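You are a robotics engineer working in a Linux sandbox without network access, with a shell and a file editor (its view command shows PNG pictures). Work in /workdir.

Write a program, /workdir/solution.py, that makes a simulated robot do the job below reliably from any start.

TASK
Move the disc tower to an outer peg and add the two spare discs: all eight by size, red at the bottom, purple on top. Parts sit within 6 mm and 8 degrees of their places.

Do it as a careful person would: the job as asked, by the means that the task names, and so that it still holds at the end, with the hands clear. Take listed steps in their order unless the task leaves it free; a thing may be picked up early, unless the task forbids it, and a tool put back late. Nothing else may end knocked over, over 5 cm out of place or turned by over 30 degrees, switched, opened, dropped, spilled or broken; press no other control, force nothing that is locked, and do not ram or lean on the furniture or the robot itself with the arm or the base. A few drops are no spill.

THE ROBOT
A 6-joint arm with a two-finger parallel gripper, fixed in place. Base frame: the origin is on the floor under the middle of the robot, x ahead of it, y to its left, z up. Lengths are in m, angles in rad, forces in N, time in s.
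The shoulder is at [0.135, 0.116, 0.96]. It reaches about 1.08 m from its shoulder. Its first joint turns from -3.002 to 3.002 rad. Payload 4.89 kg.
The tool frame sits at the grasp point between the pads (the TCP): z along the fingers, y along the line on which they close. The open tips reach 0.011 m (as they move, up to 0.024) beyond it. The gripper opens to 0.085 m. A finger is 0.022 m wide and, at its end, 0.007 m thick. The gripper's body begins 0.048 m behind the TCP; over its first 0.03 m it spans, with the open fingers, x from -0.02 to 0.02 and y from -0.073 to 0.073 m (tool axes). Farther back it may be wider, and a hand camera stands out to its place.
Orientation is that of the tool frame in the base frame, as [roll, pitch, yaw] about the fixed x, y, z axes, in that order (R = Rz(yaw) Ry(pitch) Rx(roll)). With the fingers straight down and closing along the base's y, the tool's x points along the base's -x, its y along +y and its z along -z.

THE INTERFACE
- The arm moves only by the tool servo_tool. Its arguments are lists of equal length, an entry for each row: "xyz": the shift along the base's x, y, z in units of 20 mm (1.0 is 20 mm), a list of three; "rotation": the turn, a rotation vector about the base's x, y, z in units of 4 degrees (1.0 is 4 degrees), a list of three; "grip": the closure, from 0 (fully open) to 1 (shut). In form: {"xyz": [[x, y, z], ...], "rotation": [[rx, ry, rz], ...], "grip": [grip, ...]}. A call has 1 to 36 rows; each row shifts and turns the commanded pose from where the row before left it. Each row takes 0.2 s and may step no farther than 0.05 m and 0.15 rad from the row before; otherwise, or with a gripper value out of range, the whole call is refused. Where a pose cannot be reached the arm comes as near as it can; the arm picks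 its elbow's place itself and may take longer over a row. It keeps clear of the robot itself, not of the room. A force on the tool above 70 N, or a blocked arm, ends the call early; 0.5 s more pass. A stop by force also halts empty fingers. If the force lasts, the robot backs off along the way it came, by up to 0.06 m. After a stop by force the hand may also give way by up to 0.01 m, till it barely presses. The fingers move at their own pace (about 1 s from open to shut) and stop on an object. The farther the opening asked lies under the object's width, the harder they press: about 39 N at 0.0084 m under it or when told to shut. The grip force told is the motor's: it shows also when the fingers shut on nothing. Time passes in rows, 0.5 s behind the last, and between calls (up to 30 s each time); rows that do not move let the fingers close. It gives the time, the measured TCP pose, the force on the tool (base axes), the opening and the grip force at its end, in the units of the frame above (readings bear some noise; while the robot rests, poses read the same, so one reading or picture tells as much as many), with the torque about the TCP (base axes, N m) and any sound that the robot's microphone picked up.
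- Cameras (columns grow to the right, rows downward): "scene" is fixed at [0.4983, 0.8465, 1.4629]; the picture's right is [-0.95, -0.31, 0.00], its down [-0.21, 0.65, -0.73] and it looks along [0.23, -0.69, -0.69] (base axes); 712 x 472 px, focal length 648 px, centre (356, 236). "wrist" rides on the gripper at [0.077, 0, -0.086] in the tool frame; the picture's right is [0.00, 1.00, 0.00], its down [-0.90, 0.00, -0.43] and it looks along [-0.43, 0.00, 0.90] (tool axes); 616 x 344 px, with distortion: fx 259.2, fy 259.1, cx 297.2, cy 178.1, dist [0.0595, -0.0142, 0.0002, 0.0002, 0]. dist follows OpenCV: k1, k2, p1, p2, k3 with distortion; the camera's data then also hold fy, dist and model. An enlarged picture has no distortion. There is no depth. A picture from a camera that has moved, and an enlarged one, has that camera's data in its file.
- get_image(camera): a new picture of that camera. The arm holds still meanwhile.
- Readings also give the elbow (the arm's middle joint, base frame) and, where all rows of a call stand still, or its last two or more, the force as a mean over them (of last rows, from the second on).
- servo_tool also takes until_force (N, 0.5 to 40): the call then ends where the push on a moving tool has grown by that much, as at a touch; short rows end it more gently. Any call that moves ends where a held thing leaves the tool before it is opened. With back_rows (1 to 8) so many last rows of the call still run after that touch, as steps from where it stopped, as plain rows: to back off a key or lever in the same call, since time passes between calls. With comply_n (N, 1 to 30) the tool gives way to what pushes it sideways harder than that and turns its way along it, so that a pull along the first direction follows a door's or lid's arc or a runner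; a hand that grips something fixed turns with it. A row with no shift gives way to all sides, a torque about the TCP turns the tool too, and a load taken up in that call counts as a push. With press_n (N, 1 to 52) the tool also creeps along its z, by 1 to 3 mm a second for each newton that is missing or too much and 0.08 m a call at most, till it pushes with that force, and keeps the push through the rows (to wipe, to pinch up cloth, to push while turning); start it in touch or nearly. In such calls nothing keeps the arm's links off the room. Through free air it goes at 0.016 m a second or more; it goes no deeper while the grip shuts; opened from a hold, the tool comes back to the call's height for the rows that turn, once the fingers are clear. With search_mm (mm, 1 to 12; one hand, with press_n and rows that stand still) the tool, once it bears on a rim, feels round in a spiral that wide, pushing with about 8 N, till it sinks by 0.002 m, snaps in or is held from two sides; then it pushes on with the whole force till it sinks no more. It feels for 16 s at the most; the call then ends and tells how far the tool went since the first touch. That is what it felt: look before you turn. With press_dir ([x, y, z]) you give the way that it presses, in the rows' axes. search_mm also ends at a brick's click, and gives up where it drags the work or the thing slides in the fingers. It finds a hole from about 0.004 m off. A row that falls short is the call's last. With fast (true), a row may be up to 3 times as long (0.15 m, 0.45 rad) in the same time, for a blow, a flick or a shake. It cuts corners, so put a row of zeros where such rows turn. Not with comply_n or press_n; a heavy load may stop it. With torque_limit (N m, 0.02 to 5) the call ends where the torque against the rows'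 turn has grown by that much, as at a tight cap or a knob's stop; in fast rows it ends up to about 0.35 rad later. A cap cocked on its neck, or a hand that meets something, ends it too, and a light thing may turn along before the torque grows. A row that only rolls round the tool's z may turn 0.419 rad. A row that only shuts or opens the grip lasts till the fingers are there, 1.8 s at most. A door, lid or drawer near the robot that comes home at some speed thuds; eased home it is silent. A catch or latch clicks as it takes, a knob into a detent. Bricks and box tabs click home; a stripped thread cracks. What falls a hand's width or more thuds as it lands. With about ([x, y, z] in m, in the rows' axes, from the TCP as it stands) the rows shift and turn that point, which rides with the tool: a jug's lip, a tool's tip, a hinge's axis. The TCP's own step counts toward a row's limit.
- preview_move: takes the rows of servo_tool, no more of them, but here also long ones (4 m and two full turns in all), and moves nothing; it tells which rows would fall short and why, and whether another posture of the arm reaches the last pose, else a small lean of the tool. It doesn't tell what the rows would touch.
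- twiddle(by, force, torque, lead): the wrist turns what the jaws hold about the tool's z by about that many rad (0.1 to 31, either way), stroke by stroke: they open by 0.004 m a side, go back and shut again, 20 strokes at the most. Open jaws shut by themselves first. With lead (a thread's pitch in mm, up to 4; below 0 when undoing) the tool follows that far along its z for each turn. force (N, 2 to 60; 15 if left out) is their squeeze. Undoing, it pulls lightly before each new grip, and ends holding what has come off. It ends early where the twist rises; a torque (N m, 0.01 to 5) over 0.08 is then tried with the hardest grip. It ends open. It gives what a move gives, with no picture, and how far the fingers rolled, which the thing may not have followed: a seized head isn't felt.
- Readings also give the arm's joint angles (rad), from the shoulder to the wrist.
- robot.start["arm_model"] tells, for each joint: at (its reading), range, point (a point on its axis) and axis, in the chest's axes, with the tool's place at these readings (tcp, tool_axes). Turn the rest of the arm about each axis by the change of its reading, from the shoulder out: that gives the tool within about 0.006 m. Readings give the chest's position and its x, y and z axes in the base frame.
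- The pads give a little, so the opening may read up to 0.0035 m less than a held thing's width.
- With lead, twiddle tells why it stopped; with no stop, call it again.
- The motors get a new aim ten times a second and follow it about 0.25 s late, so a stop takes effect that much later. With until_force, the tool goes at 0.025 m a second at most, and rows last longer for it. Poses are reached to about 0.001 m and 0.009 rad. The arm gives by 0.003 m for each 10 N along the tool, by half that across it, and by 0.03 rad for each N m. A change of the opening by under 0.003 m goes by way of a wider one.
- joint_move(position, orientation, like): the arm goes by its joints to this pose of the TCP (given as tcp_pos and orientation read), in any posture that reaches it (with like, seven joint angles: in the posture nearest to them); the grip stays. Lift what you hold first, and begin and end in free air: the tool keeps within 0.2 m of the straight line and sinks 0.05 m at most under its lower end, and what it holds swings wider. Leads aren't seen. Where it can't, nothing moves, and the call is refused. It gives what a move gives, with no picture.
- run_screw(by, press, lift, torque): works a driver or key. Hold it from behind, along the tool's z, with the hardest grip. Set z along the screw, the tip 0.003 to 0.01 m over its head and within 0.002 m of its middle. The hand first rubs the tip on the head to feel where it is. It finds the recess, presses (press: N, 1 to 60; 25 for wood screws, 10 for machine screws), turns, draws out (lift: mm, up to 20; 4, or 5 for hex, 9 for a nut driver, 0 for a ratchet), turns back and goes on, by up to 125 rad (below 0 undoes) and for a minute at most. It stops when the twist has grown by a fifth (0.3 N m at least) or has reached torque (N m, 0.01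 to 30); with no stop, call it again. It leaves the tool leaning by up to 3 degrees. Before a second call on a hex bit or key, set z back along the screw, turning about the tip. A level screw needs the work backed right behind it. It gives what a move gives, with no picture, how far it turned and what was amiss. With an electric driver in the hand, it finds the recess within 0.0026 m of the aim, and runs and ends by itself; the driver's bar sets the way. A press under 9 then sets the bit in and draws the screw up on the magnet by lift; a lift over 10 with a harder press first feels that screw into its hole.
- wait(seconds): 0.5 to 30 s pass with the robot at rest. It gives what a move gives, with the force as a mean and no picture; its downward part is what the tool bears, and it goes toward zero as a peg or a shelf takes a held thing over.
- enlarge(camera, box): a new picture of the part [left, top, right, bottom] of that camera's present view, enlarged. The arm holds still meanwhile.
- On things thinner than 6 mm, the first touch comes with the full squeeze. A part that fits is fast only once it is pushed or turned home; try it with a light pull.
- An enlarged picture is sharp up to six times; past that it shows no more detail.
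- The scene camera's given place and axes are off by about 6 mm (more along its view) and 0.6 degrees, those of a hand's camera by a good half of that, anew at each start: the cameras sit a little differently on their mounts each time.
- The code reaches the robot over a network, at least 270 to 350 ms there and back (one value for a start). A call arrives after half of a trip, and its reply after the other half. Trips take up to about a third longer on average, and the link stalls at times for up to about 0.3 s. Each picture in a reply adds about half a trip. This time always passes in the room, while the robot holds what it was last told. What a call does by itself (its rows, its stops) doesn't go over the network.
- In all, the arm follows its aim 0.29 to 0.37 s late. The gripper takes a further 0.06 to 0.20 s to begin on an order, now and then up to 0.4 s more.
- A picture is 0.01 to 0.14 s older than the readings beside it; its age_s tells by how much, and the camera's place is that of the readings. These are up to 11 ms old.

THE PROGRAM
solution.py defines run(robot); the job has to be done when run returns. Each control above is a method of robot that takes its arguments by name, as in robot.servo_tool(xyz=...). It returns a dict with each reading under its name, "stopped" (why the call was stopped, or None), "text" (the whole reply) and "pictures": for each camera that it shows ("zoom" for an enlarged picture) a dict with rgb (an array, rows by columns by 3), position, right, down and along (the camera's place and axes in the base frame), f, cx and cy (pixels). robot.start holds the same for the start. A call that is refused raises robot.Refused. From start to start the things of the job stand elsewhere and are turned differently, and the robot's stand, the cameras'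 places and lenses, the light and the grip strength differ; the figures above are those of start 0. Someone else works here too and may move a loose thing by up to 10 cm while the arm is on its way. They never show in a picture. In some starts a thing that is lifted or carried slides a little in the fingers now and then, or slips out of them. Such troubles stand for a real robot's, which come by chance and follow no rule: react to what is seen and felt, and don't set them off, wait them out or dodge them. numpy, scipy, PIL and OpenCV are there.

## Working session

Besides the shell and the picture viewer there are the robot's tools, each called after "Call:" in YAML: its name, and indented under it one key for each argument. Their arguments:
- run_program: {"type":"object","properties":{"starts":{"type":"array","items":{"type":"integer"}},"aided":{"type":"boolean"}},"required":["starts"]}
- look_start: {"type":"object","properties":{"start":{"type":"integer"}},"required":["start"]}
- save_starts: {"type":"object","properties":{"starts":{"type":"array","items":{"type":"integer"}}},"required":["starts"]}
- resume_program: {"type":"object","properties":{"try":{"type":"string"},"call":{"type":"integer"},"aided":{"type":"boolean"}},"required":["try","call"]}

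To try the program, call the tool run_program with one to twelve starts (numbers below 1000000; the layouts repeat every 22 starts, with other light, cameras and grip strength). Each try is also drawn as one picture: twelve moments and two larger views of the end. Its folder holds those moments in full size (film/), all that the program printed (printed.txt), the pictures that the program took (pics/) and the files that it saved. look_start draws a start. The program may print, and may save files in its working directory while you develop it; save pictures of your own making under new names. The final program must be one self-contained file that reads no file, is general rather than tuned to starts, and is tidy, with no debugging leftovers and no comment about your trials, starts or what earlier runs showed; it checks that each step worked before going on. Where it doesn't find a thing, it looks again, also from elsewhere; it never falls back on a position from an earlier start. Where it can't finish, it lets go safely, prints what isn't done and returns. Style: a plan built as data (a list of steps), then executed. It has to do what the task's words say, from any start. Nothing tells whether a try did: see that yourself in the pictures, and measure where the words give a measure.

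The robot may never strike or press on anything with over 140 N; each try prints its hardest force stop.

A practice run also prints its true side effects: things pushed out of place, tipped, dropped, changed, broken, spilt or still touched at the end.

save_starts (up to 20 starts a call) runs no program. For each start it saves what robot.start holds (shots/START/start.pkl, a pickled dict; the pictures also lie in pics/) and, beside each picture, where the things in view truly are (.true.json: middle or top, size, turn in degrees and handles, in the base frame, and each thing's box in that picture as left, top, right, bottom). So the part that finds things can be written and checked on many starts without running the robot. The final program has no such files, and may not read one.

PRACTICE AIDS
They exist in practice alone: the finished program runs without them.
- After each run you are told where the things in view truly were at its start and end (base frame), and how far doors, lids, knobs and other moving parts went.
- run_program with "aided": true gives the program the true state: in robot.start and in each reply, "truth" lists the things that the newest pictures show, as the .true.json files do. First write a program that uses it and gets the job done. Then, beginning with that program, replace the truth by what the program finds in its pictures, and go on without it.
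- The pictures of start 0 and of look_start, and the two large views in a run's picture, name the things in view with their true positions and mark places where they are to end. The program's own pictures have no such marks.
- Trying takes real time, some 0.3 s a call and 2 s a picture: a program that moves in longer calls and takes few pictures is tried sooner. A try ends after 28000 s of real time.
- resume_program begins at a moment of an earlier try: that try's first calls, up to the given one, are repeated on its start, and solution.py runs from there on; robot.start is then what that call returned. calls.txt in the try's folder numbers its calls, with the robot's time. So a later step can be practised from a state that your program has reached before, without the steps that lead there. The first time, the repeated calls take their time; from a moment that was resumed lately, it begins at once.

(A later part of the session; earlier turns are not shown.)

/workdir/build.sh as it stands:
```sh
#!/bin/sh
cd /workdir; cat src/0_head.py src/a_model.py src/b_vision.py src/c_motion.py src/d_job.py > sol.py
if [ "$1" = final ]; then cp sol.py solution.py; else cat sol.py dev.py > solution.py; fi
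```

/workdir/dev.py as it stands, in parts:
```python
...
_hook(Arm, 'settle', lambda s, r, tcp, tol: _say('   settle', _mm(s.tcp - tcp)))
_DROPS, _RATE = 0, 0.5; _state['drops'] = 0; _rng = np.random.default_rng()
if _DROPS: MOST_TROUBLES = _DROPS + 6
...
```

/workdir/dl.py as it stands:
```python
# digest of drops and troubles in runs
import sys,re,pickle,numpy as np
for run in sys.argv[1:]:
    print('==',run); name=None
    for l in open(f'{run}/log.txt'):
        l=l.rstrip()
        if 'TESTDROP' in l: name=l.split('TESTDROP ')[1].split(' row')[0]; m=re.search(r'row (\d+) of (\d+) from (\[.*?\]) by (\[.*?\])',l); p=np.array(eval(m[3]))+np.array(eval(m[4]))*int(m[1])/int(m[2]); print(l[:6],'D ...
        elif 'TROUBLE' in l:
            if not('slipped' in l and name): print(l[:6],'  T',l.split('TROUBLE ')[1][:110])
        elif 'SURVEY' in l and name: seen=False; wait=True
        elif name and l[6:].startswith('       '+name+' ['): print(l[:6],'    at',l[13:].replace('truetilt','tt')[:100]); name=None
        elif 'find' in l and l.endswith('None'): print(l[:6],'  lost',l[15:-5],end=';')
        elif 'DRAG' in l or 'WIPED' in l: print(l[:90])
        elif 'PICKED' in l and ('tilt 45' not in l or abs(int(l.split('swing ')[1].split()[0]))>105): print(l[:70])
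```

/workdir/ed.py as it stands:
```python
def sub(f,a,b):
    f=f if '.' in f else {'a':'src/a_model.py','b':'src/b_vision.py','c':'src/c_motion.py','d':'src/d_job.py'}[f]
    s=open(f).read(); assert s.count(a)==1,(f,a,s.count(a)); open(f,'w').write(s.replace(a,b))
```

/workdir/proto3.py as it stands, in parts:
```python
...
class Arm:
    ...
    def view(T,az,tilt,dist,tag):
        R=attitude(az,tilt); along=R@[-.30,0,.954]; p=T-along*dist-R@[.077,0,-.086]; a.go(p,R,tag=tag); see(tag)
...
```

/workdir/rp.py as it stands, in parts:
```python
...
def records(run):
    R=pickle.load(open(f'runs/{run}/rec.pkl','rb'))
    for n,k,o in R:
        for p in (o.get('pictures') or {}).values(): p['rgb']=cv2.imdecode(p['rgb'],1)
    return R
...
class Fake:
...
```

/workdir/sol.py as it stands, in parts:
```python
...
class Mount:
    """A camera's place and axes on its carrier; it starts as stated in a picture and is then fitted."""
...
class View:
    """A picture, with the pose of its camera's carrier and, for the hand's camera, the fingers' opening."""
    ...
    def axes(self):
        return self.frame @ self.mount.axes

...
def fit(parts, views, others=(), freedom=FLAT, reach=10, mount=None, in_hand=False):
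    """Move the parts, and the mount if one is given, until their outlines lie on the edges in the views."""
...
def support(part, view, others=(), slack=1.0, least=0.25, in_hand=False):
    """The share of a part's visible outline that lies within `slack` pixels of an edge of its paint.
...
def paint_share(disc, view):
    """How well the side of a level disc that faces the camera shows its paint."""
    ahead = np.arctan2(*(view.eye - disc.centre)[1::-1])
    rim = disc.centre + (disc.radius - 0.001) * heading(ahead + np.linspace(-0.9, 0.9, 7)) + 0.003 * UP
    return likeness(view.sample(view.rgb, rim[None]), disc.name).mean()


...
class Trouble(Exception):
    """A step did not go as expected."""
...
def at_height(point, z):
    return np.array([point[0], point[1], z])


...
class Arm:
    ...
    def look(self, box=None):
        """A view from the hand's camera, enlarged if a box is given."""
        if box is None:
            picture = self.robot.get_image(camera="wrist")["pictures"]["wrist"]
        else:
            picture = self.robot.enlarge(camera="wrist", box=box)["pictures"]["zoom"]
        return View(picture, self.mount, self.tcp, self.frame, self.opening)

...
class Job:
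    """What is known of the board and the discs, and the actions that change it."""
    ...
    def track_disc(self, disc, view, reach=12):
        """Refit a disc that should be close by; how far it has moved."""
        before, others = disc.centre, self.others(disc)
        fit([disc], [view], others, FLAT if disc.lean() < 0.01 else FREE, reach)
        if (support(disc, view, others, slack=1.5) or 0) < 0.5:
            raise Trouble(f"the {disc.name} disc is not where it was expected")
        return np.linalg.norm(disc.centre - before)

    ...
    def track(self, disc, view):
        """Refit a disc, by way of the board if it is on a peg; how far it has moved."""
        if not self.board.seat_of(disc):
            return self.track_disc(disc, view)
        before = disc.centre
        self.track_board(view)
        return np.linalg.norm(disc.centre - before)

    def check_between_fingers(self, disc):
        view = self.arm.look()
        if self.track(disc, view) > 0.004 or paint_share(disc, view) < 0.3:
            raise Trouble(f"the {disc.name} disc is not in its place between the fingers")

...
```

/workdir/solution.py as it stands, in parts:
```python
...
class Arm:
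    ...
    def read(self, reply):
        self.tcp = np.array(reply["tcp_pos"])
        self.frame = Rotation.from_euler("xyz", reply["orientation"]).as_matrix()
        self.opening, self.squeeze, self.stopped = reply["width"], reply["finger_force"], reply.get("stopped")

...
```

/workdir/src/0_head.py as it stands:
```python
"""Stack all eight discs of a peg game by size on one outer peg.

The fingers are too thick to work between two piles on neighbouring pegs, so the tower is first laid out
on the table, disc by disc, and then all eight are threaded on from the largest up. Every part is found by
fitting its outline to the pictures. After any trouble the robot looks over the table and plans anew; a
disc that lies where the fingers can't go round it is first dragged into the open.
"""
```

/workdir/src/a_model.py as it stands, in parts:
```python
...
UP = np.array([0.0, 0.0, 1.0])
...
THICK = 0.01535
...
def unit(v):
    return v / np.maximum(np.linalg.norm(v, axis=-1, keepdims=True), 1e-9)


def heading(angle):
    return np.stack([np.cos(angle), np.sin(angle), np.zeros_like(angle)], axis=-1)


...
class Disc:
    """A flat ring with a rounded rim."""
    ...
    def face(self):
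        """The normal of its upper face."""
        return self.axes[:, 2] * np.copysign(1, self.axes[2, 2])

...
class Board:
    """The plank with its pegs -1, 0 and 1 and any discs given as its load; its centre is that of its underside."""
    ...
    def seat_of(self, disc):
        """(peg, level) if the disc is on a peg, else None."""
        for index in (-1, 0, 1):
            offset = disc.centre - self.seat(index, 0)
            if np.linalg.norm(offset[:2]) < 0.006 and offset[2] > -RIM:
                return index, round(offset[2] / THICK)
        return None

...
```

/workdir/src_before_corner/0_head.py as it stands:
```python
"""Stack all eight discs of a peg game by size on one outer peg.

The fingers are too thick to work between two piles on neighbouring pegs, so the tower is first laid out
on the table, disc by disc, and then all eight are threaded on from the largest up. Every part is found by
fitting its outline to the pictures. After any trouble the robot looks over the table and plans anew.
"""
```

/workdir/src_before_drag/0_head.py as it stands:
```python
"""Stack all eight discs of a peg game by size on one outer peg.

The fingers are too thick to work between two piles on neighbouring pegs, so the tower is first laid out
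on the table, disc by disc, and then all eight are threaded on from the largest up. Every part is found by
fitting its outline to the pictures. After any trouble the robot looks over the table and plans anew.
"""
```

View /workdir/t.png

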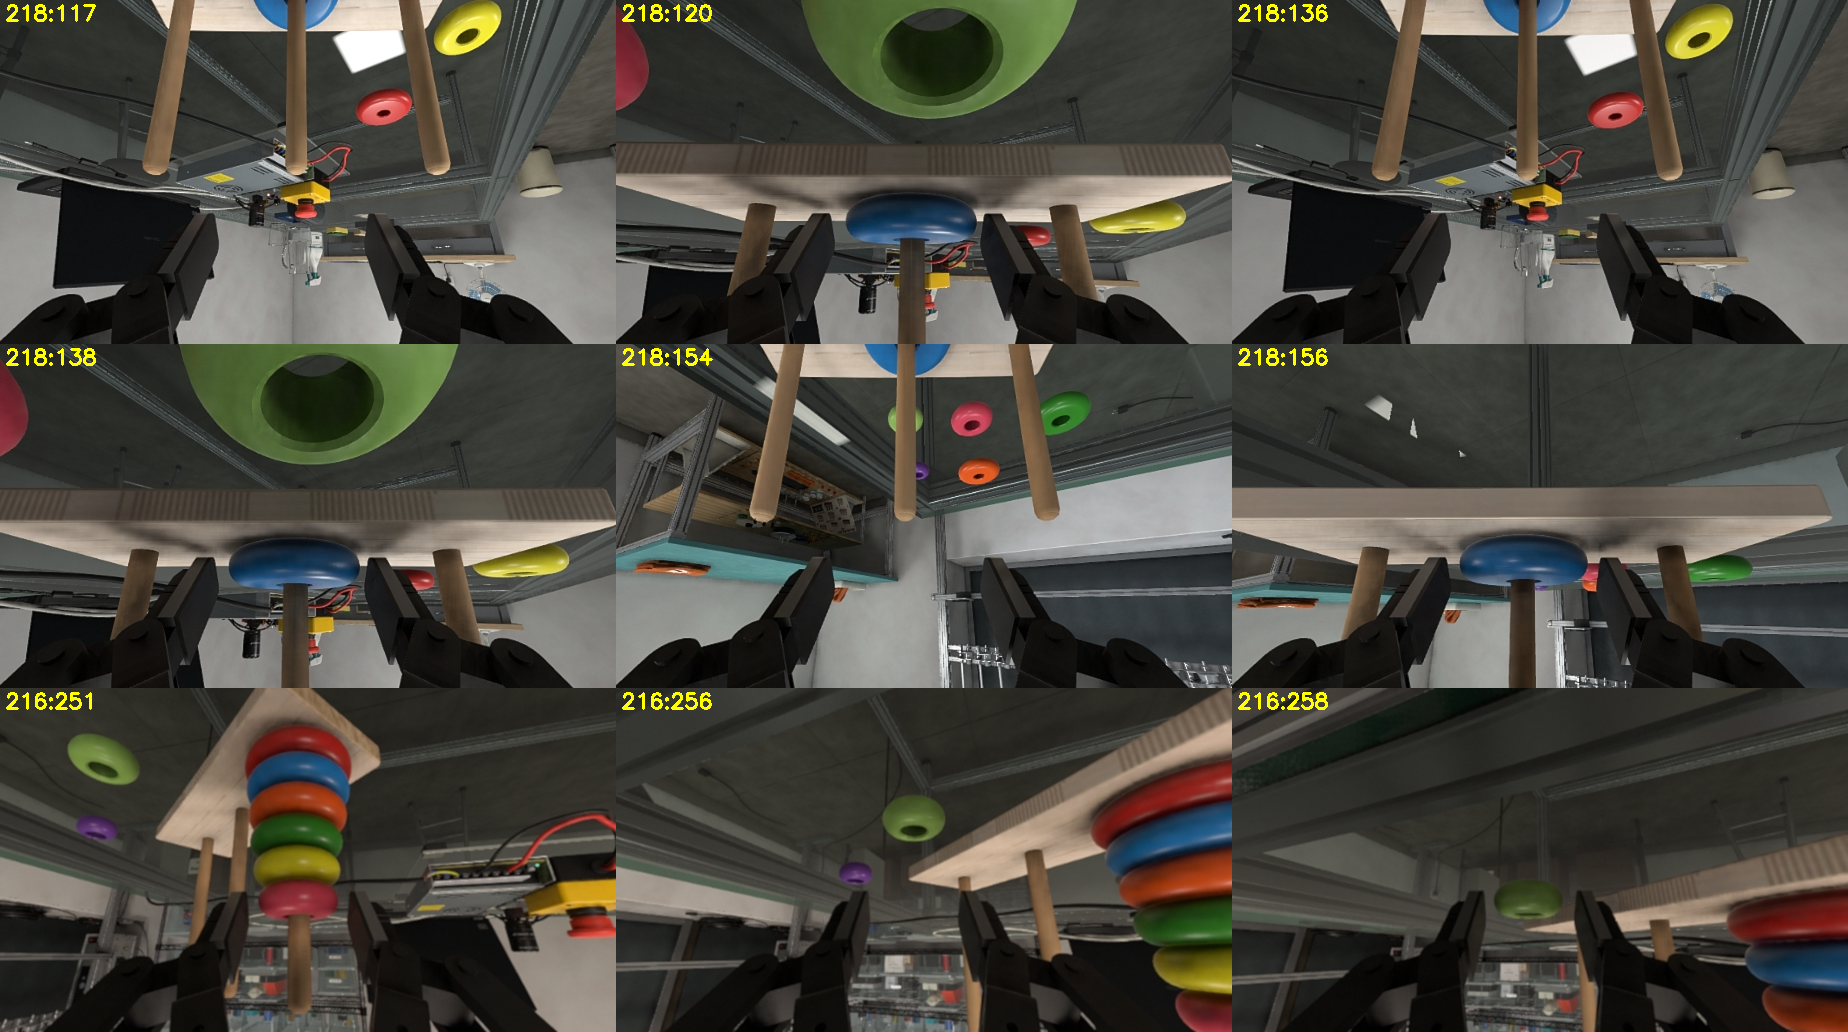

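```bash
cd /workdir && cat rp.py | head -50; cp solution.py solution_12of12.py
```

```text
"""replay helpers"""
import pickle,sys,cv2,numpy as np
def records(run):
    R=pickle.load(open(f'runs/{run}/rec.pkl','rb'))
    for n,k,o in R:
        for p in (o.get('pictures') or {}).values(): p['rgb']=cv2.imdecode(p['rgb'],1)
    return R
class Stop(BaseException): pass
class Fake:
    class Refused(Exception): pass
    def __init__(s,R,upto): s.R=R; s.i=0; s.upto=upto; s.start=R[0][2]
    def __getattr__(s,n):
        def call(**k):
            s.i+=1
            if s.i>s.upto or s.i>=len(s.R): raise Stop
            assert s.R[s.i][0]==n,(s.i,n,s.R[s.i][0]); return s.R[s.i][2]
        return call
def replay(run,upto,src=None):
    """state of the program as it was run, just before call upto+1"""
    G={}; code=open(src or f'runs/{run}/solution.py').read().split('# ======== development')[0]; exec(code,G); jobs=[]
    init=G['Job'].__init__
    def new(s,r): init(s,r); jobs.append(s)
    G['Job'].__init__=new; R=records(run)
    try: G['run'](Fake(R,upto))
    except Stop: pass
    return jobs[0],R,G
```

```bash
cd /workdir && cat > t34.py <<'E'
# dump the state at every check between the fingers
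import rp,sys,pickle,numpy as np
run=sys.argv[1]
G={}; exec(open(f'runs/{run}/solution.py').read().split('# ======== development')[0],G); R=rp.records(run); F=rp.Fake(R,10**9); out=[]
old=G['Job'].check_between_fingers
def new(s,disc):
    a=s.arm
    out.append(dict(i=F.i+1,pic=R[F.i+1][2]['pictures']['wrist'],mount=(a.mount.place,a.mount.axes),tcp=a.tcp,frame=a.frame,opening=a.opening,name=disc.name,
      board=(s.board.centre,s.board.axes),discs={n:(d.centre,d.axes) for n,d in s.discs.items()}))
    old(s,disc)
G['Job'].check_between_fingers=new
try: G['run'](F)
except rp.Stop: pass
pickle.dump(out,open(f'/tmp/ck_{run}.pkl','wb')); print(run,len(out))
E
./build.sh; (echo 028_start204 028_start210 028_start205 028_start202 | xargs -n1 -P2 env OMP_NUM_THREADS=1 timeout 560 python t34.py 2>&1 | grep -v Trouble)
```

```text
Done: all eight discs are on an outer peg, by size.
028_start204 23
Done: all eight discs are on an outer peg, by size.
028_start210 23
Done: all eight discs are on an outer peg, by size.
028_start205 22
Done: all eight discs are on an outer peg, by size.
028_start202 22
```

Call:
run_program:
  starts: [216,218]
  aided: true

```text
start 216: the program ran to its end; ended at 660 s after 292 calls; force stops 0; side effects: none; picture: runs/030_start216/film.png
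truly, at the start (base frame, m): wooden peg board middle [0.734, 0.374, 0.852], turned -9.0 degrees; red disc middle [0.615, 0.514, 0.788], turned 43.0 degrees; blue disc middle [0.734, 0.374, 0.8], turned -7.0 degrees; orange disc middle [0.733, 0.375, 0.815], turned 10.0 degrees; large green disc middle [0.734, 0.374, 0.831], turned 27.0 degrees; yellow disc middle [0.734, 0.374, 0.846], turned 44.0 degrees; pink disc middle [0.733, 0.374, 0.861], turned 61.0 degrees; small green disc middle [0.734, 0.374, 0.876], turned 78.0 degrees; purple disc middle [0.84, 0.276, 0.788], turned 155.0 degrees
truly, at the end (base frame, m): wooden peg board middle [0.73, 0.375, 0.852], turned -9.0 degrees; red disc middle [0.663, 0.387, 0.8], turned 12.0 degrees; blue disc middle [0.661, 0.386, 0.815], turned -54.0 degrees; orange disc middle [0.663, 0.387, 0.831], turned -45.0 degrees; large green disc middle [0.663, 0.387, 0.846], turned -20.0 degrees; yellow disc middle [0.662, 0.386, 0.861], turned -8.0 degrees; pink disc middle [0.663, 0.387, 0.876], turned 17.0 degrees; small green disc middle [0.663, 0.387, 0.892], turned 30.0 degrees; purple disc middle [0.662, 0.386, 0.907], turned 168.0 degrees; terminal cover middle [0.697, 0.65, 0.816], turned to -0.0 degrees (shut 0.0, open 85.0); mains cord middle [1.021, 0.497, 0.783]; red stop button middle [0.641, 0.745, 0.869], slid to 0.0 (shut 0.0, open 0.004)
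truly, parts that move: terminal cover turns from 0 (shut) to 85 (open) degrees: -0 at the start, -0 to -0 on the way, -0 at the end; red stop button slides from 0 (shut) to 4 (open) mm: 0 at the start, 0 to 0 on the way, 0 at the end
Done: all eight discs are on an outer peg, by size.

start 218: the program ran to its end; ended at 807 s after 323 calls; force stops 0; side effects: none; picture: runs/030_start218/film.png
truly, at the start (base frame, m): wooden peg board middle [0.71, 0.362, 0.852], turned 14.0 degrees; red disc middle [0.575, 0.483, 0.788], turned 38.0 degrees; blue disc middle [0.711, 0.362, 0.8], turned 17.0 degrees; orange disc middle [0.71, 0.362, 0.815], turned 34.0 degrees; large green disc middle [0.711, 0.362, 0.831], turned 51.0 degrees; yellow disc middle [0.711, 0.363, 0.846], turned 68.0 degrees; pink disc middle [0.71, 0.361, 0.861], turned 85.0 degrees; small green disc middle [0.711, 0.362, 0.876], turned 102.0 degrees; purple disc middle [0.766, 0.186, 0.788], turned 76.0 degrees
truly, at the end (base frame, m): wooden peg board middle [0.711, 0.369, 0.852], turned 13.0 degrees; red disc middle [0.644, 0.353, 0.8], turned 17.0 degrees; blue disc middle [0.645, 0.355, 0.815], turned -47.0 degrees; orange disc middle [0.646, 0.355, 0.831], turned -12.0 degrees; large green disc middle [0.645, 0.355, 0.846], turned -15.0 degrees; yellow disc middle [0.646, 0.354, 0.861], turned 57.0 degrees; pink disc middle [0.645, 0.354, 0.876], turned 42.0 degrees; small green disc middle [0.645, 0.354, 0.892], turned 46.0 degrees; purple disc middle [0.645, 0.355, 0.907], turned 92.0 degrees; terminal cover middle [0.661, 0.615, 0.816], turned to -0.0 degrees (shut 0.0, open 85.0); mains cord middle [0.986, 0.462, 0.783]; red stop button middle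 [0.606, 0.71, 0.869], slid to 0.0 (shut 0.0, open 0.004); power unit middle [0.678, 0.698, 0.818], turned -45.0 degrees
truly, parts that move: terminal cover turns from 0 (shut) to 85 (open) degrees: -0 at the start, -0 to -0 on the way, -0 at the end; red stop button slides from 0 (shut) to 4 (open) mm: 0 at the start, 0 to 0 on the way, 0 at the end
Trouble: the yellow disc has slipped out of the fingers.
Trouble: the yellow disc is not in its place between the fingers.
Trouble: the yellow disc is not in its place between the fingers.
Done: all eight discs are on an outer peg, by size.
```

```bash
cd /workdir && grep -B4 -A1 TROUBLE runs/030_start218/log.txt | cut -c1-130; grep ' board ' runs/030_start218/log.txt | grep -v SURVEY | cut -c1-70 | awk '{printf "%s: %s e%s%s | ",$1,$3,$7,$8}'; (echo 030_start216 030_start218 | xargs -n1 -P2 env OMP_NUM_THREADS=1 timeout 560 python t34.py 2>&1 | grep -v Trouble)
```

```text
 122.6    move True [-0.6, 0.4, 1.3] F [-0.7, -1.5, 0.2] w 0.0553 0.1 
 122.6 board 0.5 sup 0.77  err [0.4, 0.1] truetilt 0 # 45
 122.6 share yellow 1.0
 124.3    settle [0.1, 0.0, 0.1]
 130.8 TROUBLE move the yellow disc has slipped out of the fingers # 49 sup 0.77
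 135.5    move True [-0.5, -1.6, -2.0] F [0.0, -0.5, 0.8] w 0.0551 0.0 
--
 261.6 share yellow 0.21
 264.9    move True [0.1, 0.1, 0.2] F [-0.1, -0.1, 0.4] w 0.0551 0.1 
 264.9 disc yellow 2.6 sup 0.72  err [0.1, 1.1, -0.3] truetilt 33 # 94
 264.9 share yellow 0.11
 264.9 TROUBLE pick the yellow disc is not in its place between the fingers # 94 sup 0.72
 268.9    move True [-1.0, 0.0, 0.4] F [-0.1, 0.7, 0.6] w 0.0551 0.1 
--
 324.8 share yellow 0.18
 328.1    move True [-0.0, -0.4, 0.0] F [-0.2, 0.1, 0.4] w 0.0551 0.1 
 328.1 disc yellow 0.5 sup 0.71  err [0.8, -1.0, 0.7] truetilt 33 # 115
 328.1 share yellow 0.28
 328.1 TROUBLE pick the yellow disc is not in its place between the fingers # 115 sup 0.71
 332.1    move True [0.2, -0.9, -0.6] F [0.6, -0.1, 0.2] w 0.0551 0.1 
43.9: 0.8 e[0.7,-0.8] | 48.2: 0.5 e[0.9,-1.2] | 81.1: 2.0 e[0.2,0.1] | 86.0: 0.8 e[0.4,-0.3] | 117.0: 0.1 e[0.3,-0.3] | 122.6: 0.5 e[0.4,0.1] | 170.6: 0.7 e[0.2,-1.3] | 176.9: 1.6 e[-0.1,0.2] | 211.4: 0.5 e[0.2,-0.1] | 218.3: 4.0 e[-0.3,2.4] | 423.4: 0.6 e[0.7,-0.5] | 430.9: 2.4 e[0.3,1.9] | 486.1: 2.2 e[-0.2,-1.2] | 503.2: 2.2 e[0.5,0.3] | 533.4: 2.7 e[-1.8,-0.8] | 549.4: 1.8 e[-0.2,-0.2] | 578.2: 0.6 e[0.2,0.2] | 596.9: 0.3 e[0.3,-0.6] | 622.3: 1.6 e[1.5,0.2] | 635.9: 0.4 e[0.2,-0.7] | 660.8: 0.3 e[0.3,-0.6] | 673.9: 1.2 e[0.5,0.1] | 698.5: 0.4 e[0.6,0.0] | 711.5: 0.5 e[0.7,0.3] | 737.1: 0.3 e[0.8,0.4] | 749.3: 0.4 e[0.8,0.2] | 774.8: 0.8 e[0.1,0.3] | 786.1: 0.3 e[0.3,0.5] | Done: all eight discs are on an outer peg, by size.
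030_start216 23
Done: all eight discs are on an outer peg, by size.
030_start218 25
```

```bash
cd /workdir && python - <<'E'
from ed import sub
sub('b','''    """How well the side of a level disc that faces the camera shows its paint."""
    ahead = np.arctan2(*(view.eye - disc.centre)[1::-1])
    rim = disc.centre + (disc.radius - 0.001) * heading(ahead + np.linspace(-0.9, 0.9, 7)) + 0.003 * UP
''','''    """How well the side of a disc that faces the camera shows its paint."""
    ahead = np.arctan2(*((view.eye - disc.centre) @ disc.axes)[1::-1])
    outward = heading(ahead + np.linspace(-0.9, 0.9, 7)) @ disc.axes.T
    rim = disc.centre + (disc.radius - 0.001) * outward + 0.003 * disc.face()
''')
E
./build.sh; cat > t35.py <<'E'
from h import *
import glob
def load(c):
    m=Mount.__new__(Mount); m.place,m.axes=c['mount']; v=View(c['pic'],m,c['tcp'],c['frame'],c['opening'])
    b=Board(*c['board']); D={n:Disc(n,*x) for n,x in c['discs'].items()}; d=D.pop(c['name']); return v,b,d,[b,*D.values()]
def test(d,v,others):
    s=Disc(d.name,d.centre,d.axes); fit([s],[v],others,reach=12)
    return paint_share(d,v),1000*np.linalg.norm(s.centre-d.centre),support(s,v,others,slack=1.5) or 0
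if __name__=='__main__':
    neg={}
    for f in sorted(glob.glob('/tmp/ck_*.pkl')):
        row=[]
        for c in pickle.load(open(f,'rb')):
            v,b,d,o=load(c); sh,mv,su=test(d,v,o); seated=b.seat_of(d)
            if sh<.8 or mv>3 or su<.6: row.append(f"{c['i']}:{d.name}{'*' if seated else ''} {sh:.2f}/{mv:.1f}/{su:.2f}")
            ah=unit(at_height(d.centre-v.eye,0)); sd=np.cross(UP,ah)
            for k,sft in ({'up':THICK*UP,'down':-THICK*UP} if seated else {'near8':.008*ah,'far8':-.008*ah,'near15':.015*ah,'far15':-.015*ah,'far30':-.03*ah,'far60':-.06*ah,'side30':.03*sd,'side60':.06*sd}).items():
                neg.setdefault(k,[]).append(test(Disc(d.name,d.centre+sft),v,o))
        print(f[8:-4],'; '.join(row))
    for k,x in neg.items():
        x=np.array(x); print(k,len(x),'share<.3',np.mean(x[:,0]<.3).round(2),'moved',np.mean((x[:,1]>6)&(x[:,2]>.7)).round(2),'sup<.5',np.mean(x[:,2]<.5).round(2),'sup<.3',np.mean(x[:,2]<.3).round(2),'either',np.mean((x[:,0]<.3)|((x[:,1]>6)&(x[:,2]>.7))).round(2))
E
python t35.py
```

```text
028_start202 60:large green* 0.92/7.4/0.52; 89:blue* 1.00/4.5/0.59; 134:blue* 1.00/3.0/0.87
028_start204 46:yellow* 1.00/5.8/0.84; 61:large green* 0.99/4.7/0.73; 77:orange* 1.00/5.5/0.88; 91:blue* 1.00/5.3/0.83; 118:red* 1.00/3.9/0.84; 164:large green 1.00/15.5/0.60
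028_start205 78:orange* 1.00/4.5/0.73; 92:blue* 0.96/5.2/0.85; 138:blue* 1.00/3.8/0.75; 157:orange* 1.00/3.1/0.82
028_start210 225:small green 1.00/4.2/0.92
030_start216 16:small green* 0.92/1.0/0.59; 60:large green* 1.00/0.4/0.56; 249:small green 0.57/1.9/0.53
030_start218 64:large green* 0.89/7.1/0.33; 78:orange* 1.00/7.4/0.65; 94:yellow 0.96/3.8/0.77; 147:blue* 1.00/4.4/0.57; 198:blue* 1.00/5.6/0.74; 221:orange* 1.00/4.2/0.83
up 84 share<.3 1.0 moved 0.0 sup<.5 1.0 sup<.3 1.0 either 1.0
down 84 share<.3 1.0 moved 0.0 sup<.5 1.0 sup<.3 0.99 either 1.0
near8 54 share<.3 0.02 moved 0.83 sup<.5 0.0 sup<.3 0.0 either 0.85
far8 54 share<.3 0.06 moved 0.89 sup<.5 0.0 sup<.3 0.0 either 0.93
near15 54 share<.3 0.0 moved 0.91 sup<.5 0.02 sup<.3 0.02 either 0.91
far15 54 share<.3 0.07 moved 0.91 sup<.5 0.04 sup<.3 0.02 either 0.96
far30 54 share<.3 0.61 moved 0.91 sup<.5 0.02 sup<.3 0.02 either 1.0
far60 54 share<.3 0.98 moved 0.22 sup<.5 0.76 sup<.3 0.76 either 1.0
side30 54 share<.3 0.46 moved 0.26 sup<.5 0.72 sup<.3 0.63 either 0.72
side60 54 share<.3 1.0 moved 0.02 sup<.5 0.96 sup<.3 0.94 either 1.0
```

```bash
cd /workdir && python - <<'E'
import pickle,glob,numpy as np,re
from scipy.spatial.transform import Rotation as Ro
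for run in ('runs/030_start218','runs/030_start216'):
    R=pickle.load(open(run+'/rec.pkl','rb'))
    P=[(i,t['centre'][:2]) for i,(n,k,o) in enumerate(R) if 'truth' in o and o.get('pictures') for t in o['truth'] if t['name']=='wooden peg board']
    print(run)
    for a,b in zip(P,P[1:]):
        d=np.round((np.array(b[1])-a[1])*1000).astype(int)
        if np.abs(d).sum()>0:
            z=[(round(o['tcp_pos'][2]*1000),round(o['width']*1000)) for n,k,o in R[a[0]-1:b[0]] if n=='servo_tool']
            print('  ',a[0],b[0],d,z)
E
```

```text
runs/030_start218
   45 51 [0 2] [(862, 55), (861, 55), (861, 44), (959, 31), (959, 55), (1212, 55)]
   78 87 [-1  2] [(831, 64), (829, 64), (829, 52), (962, 52), (961, 52), (808, 52), (802, 52), (803, 65), (849, 65)]
   147 156 [1 1] [(815, 70), (813, 70), (814, 58), (960, 58), (961, 58), (807, 58), (802, 58), (802, 70), (846, 70)]
   211 221 [0 1] [(952, 52), (953, 52), (952, 52), (952, 52), (952, 52), (930, 52), (849, 52), (845, 52), (845, 65)]
   233 239 [1 1] [(953, 48), (930, 48), (865, 48), (861, 48), (861, 60)]
runs/030_start216
   60 69 [-1  0] [(845, 60), (846, 60), (846, 49), (959, 49), (961, 49), (809, 49), (803, 49), (803, 60), (847, 60)]
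   75 83 [-1  1] [(829, 65), (830, 52), (961, 52), (962, 52), (808, 52), (803, 52), (803, 65), (846, 65)]
   89 98 [-1  0] [(814, 70), (813, 70), (814, 58), (961, 58), (959, 58), (808, 58), (802, 58), (802, 70), (846, 70)]
   255 261 [-1  1] [(953, 34), (934, 34), (915, 34), (908, 34), (908, 47)]
   274 281 [ 0 -1] [(956, 29), (956, 29), (934, 29), (929, 29), (924, 29), (924, 42)]
```

```bash
cd /workdir && python - <<'E'
import pickle,glob,numpy as np
from scipy.spatial.transform import Rotation as Ro
for run in sorted(glob.glob('runs/028*'))+['runs/030_start216','runs/030_start218']:
    R=[(k,o) for n,k,o in pickle.load(open(run+'/rec.pkl','rb')) if n=='servo_tool']
    out=[]
    for (k0,a),(k1,b),(k2,c) in zip(R,R[1:],R[2:]):
        if a['finger_force']<5<b['finger_force'] and b['tcp_pos'][2]>.81 and c['tcp_pos'][2]>.95:
            F=Ro.from_euler('xyz',b['orientation']).as_matrix(); ah=F[:,2]*[1,1,0]; ah/=np.linalg.norm(ah); sd=F[:,1]
            G=Ro.from_euler('xyz',c['orientation']).as_matrix()
            d1=np.subtract(b['tcp_pos'],a['tcp_pos']); d2=np.subtract(c['tcp_pos'],b['tcp_pos'])
            out.append([d1@ah,d1@sd,d2@ah,d2@sd,np.array(b['force'])@ah/1000]); sw=np.degrees(np.arctan2(ah[1],ah[0])-np.arctan2(b['tcp_pos'][1],b['tcp_pos'][0]-.06))
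    o=np.array(out)*1000; print(run[5:],len(o),round(sw),'mean',o.mean(0).round(1),'sd',o.std(0).round(1))
E
```

```text
028_start200 6 -79 mean [-0.   0.1 -0.1  0.5 -0.2] sd [0.1 0.1 0.3 1.  0.4]
028_start201 6 3 mean [ 0.   0.2  0.4 -0.5 -0.2] sd [0.2 0.2 1.2 0.7 0.4]
028_start202 6 -15 mean [-0.1 -0.   0.1 -0.1  0.1] sd [0.1 0.1 0.9 0.8 0.5]
028_start203 6 18 mean [-0.1 -0.  -0.1 -0.4  0. ] sd [0.1 0.1 0.4 0.9 0.5]
028_start204 6 6 mean [-0.2  0.   0.4  0.5 -0.6] sd [0.2 0.1 0.9 1.3 0.7]
028_start205 6 -57 mean [-0.   0.   0.1  0.   0.4] sd [0.1 0.1 0.8 0.4 0.4]
028_start206 6 -15 mean [-0.1  0.1 -0.1 -0.2 -0.1] sd [0.1 0.1 0.4 0.4 0.4]
028_start207 6 69 mean [-0.1  0.1  0.1 -0.2  0.1] sd [0.1 0.4 0.3 0.3 0.6]
028_start208 6 30 mean [-0.1 -0.1  0.1 -0.2  0. ] sd [0.1 0.1 0.7 0.3 0.5]
028_start209 6 18 mean [-0.1 -0.1  0.1 -0.3 -0.3] sd [0.  0.1 0.7 0.6 0.4]
028_start210 6 36 mean [-0.1 -0.   0.8  0.2 -0.4] sd [0.1 0.  1.  0.6 0.3]
028_start211 6 87 mean [-0.1  0.1 -0.1 -0.3 -0.2] sd [0.1 0.1 0.4 0.7 0.6]
030_start216 6 51 mean [-0.1 -0.1 -1.2  0.7 -0.3] sd [0.1 0.1 0.8 0.6 0.5]
030_start218 6 75 mean [-0.2  0.1  0.8  0.  -0.4] sd [0.4 0.4 1.1 1.3 1. ]
```

```bash
cd /workdir && python - <<'E'
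from ed import sub
sub('d','''    def track_disc(self, disc, view, reach=12):''','''    def track_disc(self, disc, view, reach=12, needed=0.5):''')
sub('d','''slack=1.5) or 0) < 0.5:
            raise Trouble(f"the {disc.name} disc is not where''','''slack=1.5) or 0) < needed:
            raise Trouble(f"the {disc.name} disc is not where''')
sub('d','''        view = self.arm.look()
        if self.track(disc, view) > 0.004 or paint_share(disc, view) < 0.3:
''','''        """The camera sees the disc edge-on and in the hand's shadow here, so this check is a coarse one."""
        view = self.arm.look()
        moved = not self.board.seat_of(disc) and self.track_disc(disc, view, needed=0.3) > 0.006
        if moved or paint_share(disc, view) < 0.3:
''')
E
./build.sh; python - <<'E'
exec(open('t35.py').read().split("if __name__")[0])
bad=0;n=0;neg={}
def check(d,v,b,o):
    j=Job.__new__(Job); j.board=b; j.discs={x.name:x for x in [*o[1:],d]}
    class A: look=staticmethod(lambda:v)
    j.arm=A
    try: j.check_between_fingers(d); return True
    except Trouble: return False
for f in sorted(glob.glob('/tmp/ck_*.pkl')):
    for c in pickle.load(open(f,'rb')):
        v,b,d,o=load(c); c0=d.centre; seated=b.seat_of(d); n+=1
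        if not check(d,v,b,o): print('alarm',f,c['i'],d.name)
        ah=unit(at_height(c0-v.eye,0)); sd=np.cross(UP,ah)
        for k,sft in ({'up':THICK*UP,'down':-THICK*UP} if seated else {'near10':.01*ah,'far10':-.01*ah,'far30':-.03*ah,'far60':-.06*ah,'side30':.03*sd,'side60':.06*sd}).items():
            neg.setdefault(k,[]).append(not check(Disc(d.name,c0+sft),v,b,o))
print(n,{k:round(float(np.mean(x)),2) for k,x in neg.items()})
E
```

```text
alarm /tmp/ck_028_start204.pkl 164 large green
138 {'up': 1.0, 'down': 1.0, 'near10': 0.98, 'far10': 1.0, 'far30': 1.0, 'far60': 1.0, 'side30': 1.0, 'side60': 1.0}
```

```bash
cd /workdir && python - <<'E'
from ed import sub
sub('dev.py','_DROPS, _RATE = 0, 0.5','_DROPS, _RATE = 3, 0.3')
E
./build.sh; grep -n '_SCENARIO = ' dev.py
```

```text
72:_SCENARIO = 0
```

Call:
run_program:
  starts: [50,51,52,53,54,55]
  aided: true

```text
start 50: the program ran to its end; ended at 743 s after 287 calls; force stops 0; side effects: disc pink on the floor; picture: runs/031_start50/film.png
truly, at the start (base frame, m): wooden peg board middle [0.783, 0.455, 0.852], turned -50.0 degrees; red disc middle [0.656, 0.569, 0.788], turned 111.0 degrees; blue disc middle [0.783, 0.454, 0.8], turned -48.0 degrees; orange disc middle [0.783, 0.456, 0.815], turned -31.0 degrees; large green disc middle [0.783, 0.455, 0.831], turned -14.0 degrees; yellow disc middle [0.784, 0.455, 0.846], turned 3.0 degrees; pink disc middle [0.783, 0.455, 0.861], turned 20.0 degrees; small green disc middle [0.784, 0.455, 0.876], turned 37.0 degrees; purple disc middle [0.758, 0.348, 0.788], turned 76.0 degrees
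truly, at the end (base frame, m): wooden peg board middle [0.781, 0.455, 0.852], turned -50.0 degrees; red disc middle [0.736, 0.506, 0.8], turned 89.0 degrees; blue disc middle [0.736, 0.506, 0.815], turned -41.0 degrees; orange disc middle [0.736, 0.505, 0.831], turned -36.0 degrees; large green disc middle [0.737, 0.506, 0.846], turned 142.0 degrees; yellow disc middle [0.736, 0.506, 0.861], turned -4.0 degrees; small green disc middle [0.903, 0.214, 0.788], turned 169.0 degrees; purple disc middle [0.758, 0.348, 0.788], turned 76.0 degrees
truly, parts that move: terminal cover turns from 0 (shut) to 85 (open) degrees: -0 at the start, -0 to -0 on the way, -0 at the end; red stop button slides from 0 (shut) to 4 (open) mm: 0 at the start, 0 to 0 on the way, 0 at the end
Trouble: the small green disc has slipped out of the fingers.
Trouble: the pink disc has slipped out of the fingers.
Trouble: the large green disc has slipped out of the fingers.
Not done. Not stacked: pink, small green, purple. Not found: pink.

start 51: the program ran to its end; ended at 853 s after 336 calls; force stops 0; side effects: none; picture: runs/031_start51/film.png
truly, at the start (base frame, m): wooden peg board middle [0.807, 0.325, 0.852], turned -125.0 degrees; red disc middle [0.605, 0.458, 0.788], turned 123.0 degrees; blue disc middle [0.807, 0.324, 0.8], turned -123.0 degrees; orange disc middle [0.808, 0.325, 0.815], turned -106.0 degrees; large green disc middle [0.807, 0.324, 0.831], turned -89.0 degrees; yellow disc middle [0.807, 0.324, 0.846], turned -72.0 degrees; pink disc middle [0.807, 0.325, 0.861], turned -55.0 degrees; small green disc middle [0.807, 0.324, 0.876], turned -38.0 degrees; purple disc middle [0.731, 0.184, 0.788], turned 129.0 degrees
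truly, at the end (base frame, m): wooden peg board middle [0.808, 0.324, 0.852], turned -125.0 degrees; red disc middle [0.768, 0.268, 0.8], turned -123.0 degrees; blue disc middle [0.769, 0.268, 0.815], turned -102.0 degrees; orange disc middle [0.769, 0.268, 0.831], turned -12.0 degrees; large green disc middle [0.77, 0.268, 0.846], turned 8.0 degrees; yellow disc middle [0.77, 0.268, 0.861], turned 27.0 degrees; pink disc middle [0.77, 0.268, 0.876], turned 47.0 degrees; small green disc middle [0.769, 0.266, 0.892], turned 162.0 degrees; purple disc middle [0.769, 0.267, 0.907], turned 176.0 degrees; mains cord middle [1.021, 0.497, 0.783]; terminal cover middle [0.697, 0.651, 0.816], turned to -0.0 degrees (shut 0.0, open 85.0)
truly, parts that move: terminal cover turns from 0 (shut) to 85 (open) degrees: -0 at the start, -0 to -0 on the way, -0 at the end; red stop button slides from 0 (shut) to 4 (open) mm: 0 at the start, 0 to 0 on the way, 0 at the end
Trouble: the blue disc has slipped out of the fingers.
Trouble: the red disc has slipped out of the fingers.
Trouble: the red disc has slipped out of the fingers.
Done: all eight discs are on an outer peg, by size.

start 52: the program ran to its end; ended at 1120 s after 362 calls; force stops 0; side effects: none; picture: runs/031_start52/film.png
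truly, at the start (base frame, m): wooden peg board middle [0.766, 0.51, 0.852], turned -70.0 degrees; red disc middle [0.556, 0.588, 0.788], turned 63.0 degrees; blue disc middle [0.765, 0.51, 0.8], turned -67.0 degrees; orange disc middle [0.766, 0.511, 0.815], turned -50.0 degrees; large green disc middle [0.765, 0.51, 0.831], turned -33.0 degrees; yellow disc middle [0.766, 0.51, 0.846], turned -16.0 degrees; pink disc middle [0.765, 0.511, 0.861], turned 1.0 degrees; small green disc middle [0.766, 0.51, 0.876], turned 18.0 degrees; purple disc middle [0.833, 0.328, 0.788], turned 78.0 degrees
truly, at the end (base frame, m): wooden peg board middle [0.766, 0.511, 0.852], turned -70.0 degrees; red disc middle [0.789, 0.446, 0.8], turned 52.0 degrees; blue disc middle [0.791, 0.446, 0.815], turned -53.0 degrees; orange disc middle [0.791, 0.446, 0.831], turned -44.0 degrees; large green disc middle [0.791, 0.446, 0.846], turned -20.0 degrees; yellow disc middle [0.738, 0.498, 0.8], turned 110.0 degrees; pink disc middle [0.702, 0.422, 0.788], turned 14.0 degrees; small green disc middle [0.686, 0.487, 0.788], turned 34.0 degrees; purple disc middle [0.833, 0.328, 0.788], turned 78.0 degrees; terminal cover middle [0.662, 0.756, 0.816], turned to -0.0 degrees (shut 0.0, open 85.0); red stop button middle [0.606, 0.851, 0.869], slid to 0.0 (shut 0.0, open 0.004); power unit middle [0.678, 0.839, 0.818], turned -45.0 degrees; black capacitor middle [0.691, 0.915, 0.863], turned -45.0 degrees; small grey parts bag middle [0.588, 0.957, 0.785]; servo plug middle [0.585, 0.984, 0.821], turned 37.0 degrees; servo drive middle [0.555, 1.024, 0.819], turned -53.0 degrees
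truly, parts that move: terminal cover turns from 0 (shut) to 85 (open) degrees: -0 at the start, -0 to -0 on the way, -0 at the end; red stop button slides from 0 (shut) to 4 (open) mm: 0 at the start, 0 to 0 on the way, 0 at the end; servo flange turns from 0 (shut) to 360 (open) degrees: 0 at the start, 0 to 0 on the way, 0 at the end
Trouble: the yellow disc has slipped out of the fingers.
Trouble: the yellow disc is not where it was expected.
Trouble: the yellow disc is not where it was expected.
Trouble: the yellow disc is not where it was expected.
Trouble: the yellow disc is not where it was expected.
Trouble: the yellow disc is not where it was expected.
Trouble: the yellow disc is not where it was expected.
Trouble: the yellow disc is not where it was expected.
Trouble: the yellow disc is not where it was expected.
Not done. Not stacked: yellow, pink, small green, purple. Not found: none.

start 53: the program ran to its end; ended at 747 s after 305 calls; force stops 0; side effects: none; picture: runs/031_start53/film.png
truly, at the start (base frame, m): wooden peg board middle [0.759, 0.482, 0.852], turned -167.0 degrees; red disc middle [0.583, 0.634, 0.788], turned -110.0 degrees; blue disc middle [0.759, 0.482, 0.8], turned -165.0 degrees; orange disc middle [0.76, 0.481, 0.815], turned -148.0 degrees; large green disc middle [0.759, 0.482, 0.831], turned -131.0 degrees; yellow disc middle [0.759, 0.481, 0.846], turned -114.0 degrees; pink disc middle [0.76, 0.482, 0.861], turned -97.0 degrees; small green disc middle [0.759, 0.481, 0.876], turned -80.0 degrees; purple disc middle [0.918, 0.397, 0.788], turned 161.0 degrees
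truly, at the end (base frame, m): wooden peg board middle [0.759, 0.481, 0.852], turned -167.0 degrees; red disc middle [0.693, 0.466, 0.8], turned -64.0 degrees; blue disc middle [0.693, 0.466, 0.815], turned -178.0 degrees; orange disc middle [0.694, 0.466, 0.831], turned 175.0 degrees; large green disc middle [0.694, 0.467, 0.846], turned 19.0 degrees; yellow disc middle [0.693, 0.467, 0.861], turned -144.0 degrees; pink disc middle [0.693, 0.467, 0.876], turned -125.0 degrees; small green disc middle [0.693, 0.465, 0.892], turned -105.0 degrees; purple disc middle [0.694, 0.466, 0.907], turned -146.0 degrees; terminal cover middle [0.732, 0.756, 0.816], turned to -0.0 degrees (shut 0.0, open 85.0); mains cord middle [1.057, 0.603, 0.783]; red stop button middle [0.677, 0.851, 0.869], slid to 0.0 (shut 0.0, open 0.004)
truly, parts that move: terminal cover turns from 0 (shut) to 85 (open) degrees: -0 at the start, -0 to -0 on the way, -0 at the end; red stop button slides from 0 (shut) to 4 (open) mm: 0 at the start, 0 to 0 on the way, 0 at the end
Trouble: the large green disc has slipped out of the fingers.
Trouble: the red disc has slipped out of the fingers.
Done: all eight discs are on an outer peg, by size.

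start 54: the program ran to its end; ended at 796 s after 314 calls; force stops 0; side effects: disc green on the floor; picture: runs/031_start54/film.png
truly, at the start (base frame, m): wooden peg board middle [0.768, 0.498, 0.852], turned 154.0 degrees; red disc middle [0.587, 0.657, 0.788], turned 143.0 degrees; blue disc middle [0.768, 0.499, 0.8], turned 156.0 degrees; orange disc middle [0.768, 0.498, 0.815], turned 173.0 degrees; large green disc middle [0.768, 0.499, 0.831], turned -170.0 degrees; yellow disc middle [0.768, 0.498, 0.846], turned -153.0 degrees; pink disc middle [0.769, 0.499, 0.861], turned -136.0 degrees; small green disc middle [0.768, 0.498, 0.876], turned -119.0 degrees; purple disc middle [0.719, 0.371, 0.788], turned 56.0 degrees
truly, at the end (base frame, m): wooden peg board middle [0.766, 0.499, 0.852], turned 154.0 degrees; red disc middle [0.704, 0.529, 0.8], turned 117.0 degrees; blue disc middle [0.703, 0.53, 0.815], turned 40.0 degrees; orange disc middle [0.705, 0.529, 0.831], turned -104.0 degrees; large green disc middle [3.004, 0.75, 0.008], turned -13.0 degrees; yellow disc middle [0.633, 0.555, 0.788], turned 171.0 degrees; pink disc middle [0.8, 0.388, 0.788], turned -173.0 degrees; small green disc middle [0.723, 0.431, 0.788], turned -143.0 degrees; purple disc middle [0.719, 0.371, 0.788], turned 56.0 degrees
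truly, parts that move: terminal cover turns from 0 (shut) to 85 (open) degrees: -0 at the start, -0 to -0 on the way, -0 at the end; red stop button slides from 0 (shut) to 4 (open) mm: 0 at the start, 0 to 0 on the way, 0 at the end
Trouble: the large green disc has slipped out of the fingers.
Trouble: the blue disc has slipped out of the fingers.
Trouble: the orange disc has slipped out of the fingers.
Not done. Not stacked: large green, yellow, pink, small green, purple. Not found: large green.

start 55: the program ran to its end; ended at 856 s after 337 calls; force stops 0; side effects: none; picture: runs/031_start55/film.png
truly, at the start (base frame, m): wooden peg board middle [0.682, 0.426, 0.852], turned -39.0 degrees; red disc middle [0.553, 0.561, 0.788], turned 142.0 degrees; blue disc middle [0.682, 0.425, 0.8], turned -36.0 degrees; orange disc middle [0.682, 0.426, 0.815], turned -19.0 degrees; large green disc middle [0.682, 0.425, 0.831], turned -2.0 degrees; yellow disc middle [0.682, 0.426, 0.846], turned 15.0 degrees; pink disc middle [0.681, 0.426, 0.861], turned 32.0 degrees; small green disc middle [0.682, 0.426, 0.876], turned 49.0 degrees; purple disc middle [0.824, 0.265, 0.788], turned 134.0 degrees
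truly, at the end (base frame, m): wooden peg board middle [0.682, 0.426, 0.852], turned -39.0 degrees; red disc middle [0.629, 0.469, 0.8], turned 71.0 degrees; blue disc middle [0.628, 0.469, 0.815], turned -27.0 degrees; orange disc middle [0.629, 0.469, 0.831], turned -79.0 degrees; large green disc middle [0.63, 0.469, 0.846], turned -49.0 degrees; yellow disc middle [0.63, 0.469, 0.861], turned -52.0 degrees; pink disc middle [0.63, 0.47, 0.876], turned 12.0 degrees; small green disc middle [0.629, 0.47, 0.892], turned -6.0 degrees; purple disc middle [0.63, 0.469, 0.907], turned 109.0 degrees; terminal cover middle [0.662, 0.686, 0.816], turned to -0.0 degrees (shut 0.0, open 85.0); red stop button middle [0.606, 0.781, 0.869], slid to 0.0 (shut 0.0, open 0.004); mains cord middle [0.986, 0.532, 0.783]; power unit middle [0.678, 0.768, 0.818], turned -45.0 degrees
truly, parts that move: terminal cover turns from 0 (shut) to 85 (open) degrees: -0 at the start, -0 to -0 on the way, -0 at the end; red stop button slides from 0 (shut) to 4 (open) mm: 0 at the start, 0 to 0 on the way, 0 at the end
Trouble: the large green disc has slipped out of the fingers.
Trouble: the blue disc has slipped out of the fingers.
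Trouble: the red disc has slipped out of the fingers.
Done: all eight discs are on an outer peg, by size.
```

```bash
cd /workdir && python dl.py runs/031* | cut -c1-140
```

```text
== runs/031_start50
  54.4 DROP small green [811 383 960]
  79.2     at small green [904.2, 213.1, 787.7] 0.0 None  err [0.2, -1.9, -0.3] tt 0
 113.2 DROP pink [805 459 962]
 139.5   lost pink; 139.5   lost pink; 163.5   lost pink; 172.7   lost pink; 182.3   lost pink; 191.2   lost pink; 200.6   lost pink; 260.6 
 287.7   lost pink; 287.7   lost pink; 312.2   lost pink; 321.7   lost pink; 331.4   lost pink; 340.5   lost pink; 350.1   lost pink; 350.1 
 682.3   lost pink; 682.3   lost pink; 706.2   lost pink; 715.3   lost pink; 724.8   lost pink; 733.3   lost pink; 742.5   lost pink;== runs
 250.9 DROP blue [771 359 962]
 275.3   lost pink; 275.3     at blue [753.4, 396.9, 796.2] 24.5 None  err [-0.6, -0.1, 0.2] tt 25
 353.4 DROP red [689 353 960]
 376.5     at red [711.1, 291.6, 794.2] 16.6 None  err [-0.9, 0.6, 0.2] tt 16
 419.5 DROP red [701 311 961]
 446.7     at red [721.6, 290.9, 795.6] 21.1 None  err [-0.4, -0.1, -0.4] tt 21
== runs/031_start52
 442.2 DROP yellow [714 496 962]
 464.1   lost yellow; 464.1     at yellow [755.9, 475.1, 811.5] 57.7 None  err [-1.1, 0.1, 0.5] tt 55
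 464.1 DRAG yellow [755.9, 475.1, 811.5] ([644.6, 559.0], [-21.0, 45.0])
 512.5 WIPED [622.5, 563.8, 804.6] [1.8, -0.9, 2.9] None
 514.6   T track_disc the yellow disc is not where it was expected # 204 sup 0.06
 535.6   lost yellow; 535.6 DRAG yellow [757.4, 473.0, 811.3] ([637.0, 550.6], [-53.0, 45.0])
 586.5 WIPED [611.9, 564.7, 804.7] [1.8, -0.8, 4.2] None
 588.7   T track_disc the yellow disc is not where it was expected # 224 sup 0.0
 609.7   lost yellow; 609.7 DRAG yellow [760.4, 471.3, 809.2] ([661.4, 558.7], [-13.0, 29.0])
 658.5 WIPED [639.6, 561.2, 806.3] [1.6, -2.0, 3.5] None
 660.6   T track_disc the yellow disc is not where it was expected # 244 sup 0.03
 681.5   lost yellow; 681.5 DRAG yellow [757.1, 472.3, 811.6] ([621.1, 630.8], [11.0, 45.0])
 740.4 WIPED [606.7, 630.8, 804.8] [0.8, -1.0, 2.9] None
 742.5   T track_disc the yellow disc is not where it was expected # 264 sup 0.0
 763.5   lost yellow; 763.5 DRAG yellow [759.3, 471.8, 812.1] ([557.0, 590.8], [19.0, 45.0])
 822.5 WIPED [544.7, 589.1, 804.5] [2.9, -1.0, 3.2] None
 824.6   T track_disc the yellow disc is not where it was expected # 284 sup 0.0
 845.8   lost yellow; 845.8 DRAG yellow [760.1, 472.1, 811.2] ([653.5, 542.5], [11.0, 45.0])
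 900.3 WIPED [641.1, 543.3, 804.8] [1.1, -0.5, 3.1] None
 902.5   T track_disc the yellow disc is not where it was expected # 304 sup 0.35
 923.0   lost yellow; 923.0 DRAG yellow [759.1, 472.2, 811.4] ([645.6, 614.2], [19.0, 45.0])
 980.0 WIPED [633.3, 614.0, 804.7] [1.0, -2.2, 3.0] None
 982.2   T track_disc the yellow disc is not where it was expected # 324 sup 0.0
1003.5   lost yellow;1003.5   lost yellow;1032.2   lost yellow;1041.9   lost yellow;1053.4   lost yellow;1065.6 DRAG yellow [758.6, 472.1, 8
1114.2 WIPED [591.6, 651.0, 806.3] [1.3, -2.4, 4.3] None
1116.3   T track_disc the yellow disc is not where it was expected # 361 sup 0.0
== runs/031_start53
 169.5 DROP large green [847 497 961]
 195.4     at large green [981.9, 491.2, 787.7] 0.0 None  err [-0.1, 0.2, -0.3] tt 180
 316.0 DROP red [652 518 961]
 337.8     at red [634.8, 527.9, 787.7] 0.0 None  err [-1.2, -0.1, -0.3] tt 180
== runs/031_start54
 167.5 DROP large green [779 525 960]
 193.1   lost large green; 193.1   lost large green; 215.4   lost large green; 224.5   lost large green; 234.1   lost large green; 242.7   l
 423.8   lost large green; 423.8   lost large green; 448.3   lost large green; 457.5   lost large green; 467.0   lost large green; 475.5   l
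 551.1 DROP orange [760 497 961]
 573.9   lost small green; 573.9   lost large green; 573.9   lost large green; 596.1   lost large green; 605.2   lost large green; 614.3   l
 735.6   lost large green; 735.6   lost large green; 758.8   lost large green; 767.8   lost large green; 777.0   lost large green; 785.5   l
 167.7 DROP large green [737 430 962]
 193.4     at large green [744.2, 443.9, 794.7] 24.6 None  err [-0.8, -0.1, 0.7] tt 25
 272.7 PICKED large green tilt 0 swing 19 w -0.8 cost 1.65
 313.0 DROP blue [698 409 961]
 337.2     at blue [741.8, 470.1, 787.7] 0.0 None  err [-0.2, 0.1, -0.3] tt 0
 375.8 DROP red [599 496 962]
 397.6     at red [575.5, 464.7, 799.5] 5.6 None  err [-0.5, 0.7, 0.5] tt 175
 523.0 PICKED blue tilt 6 swing 31 w -0.8 cost 1.36
```

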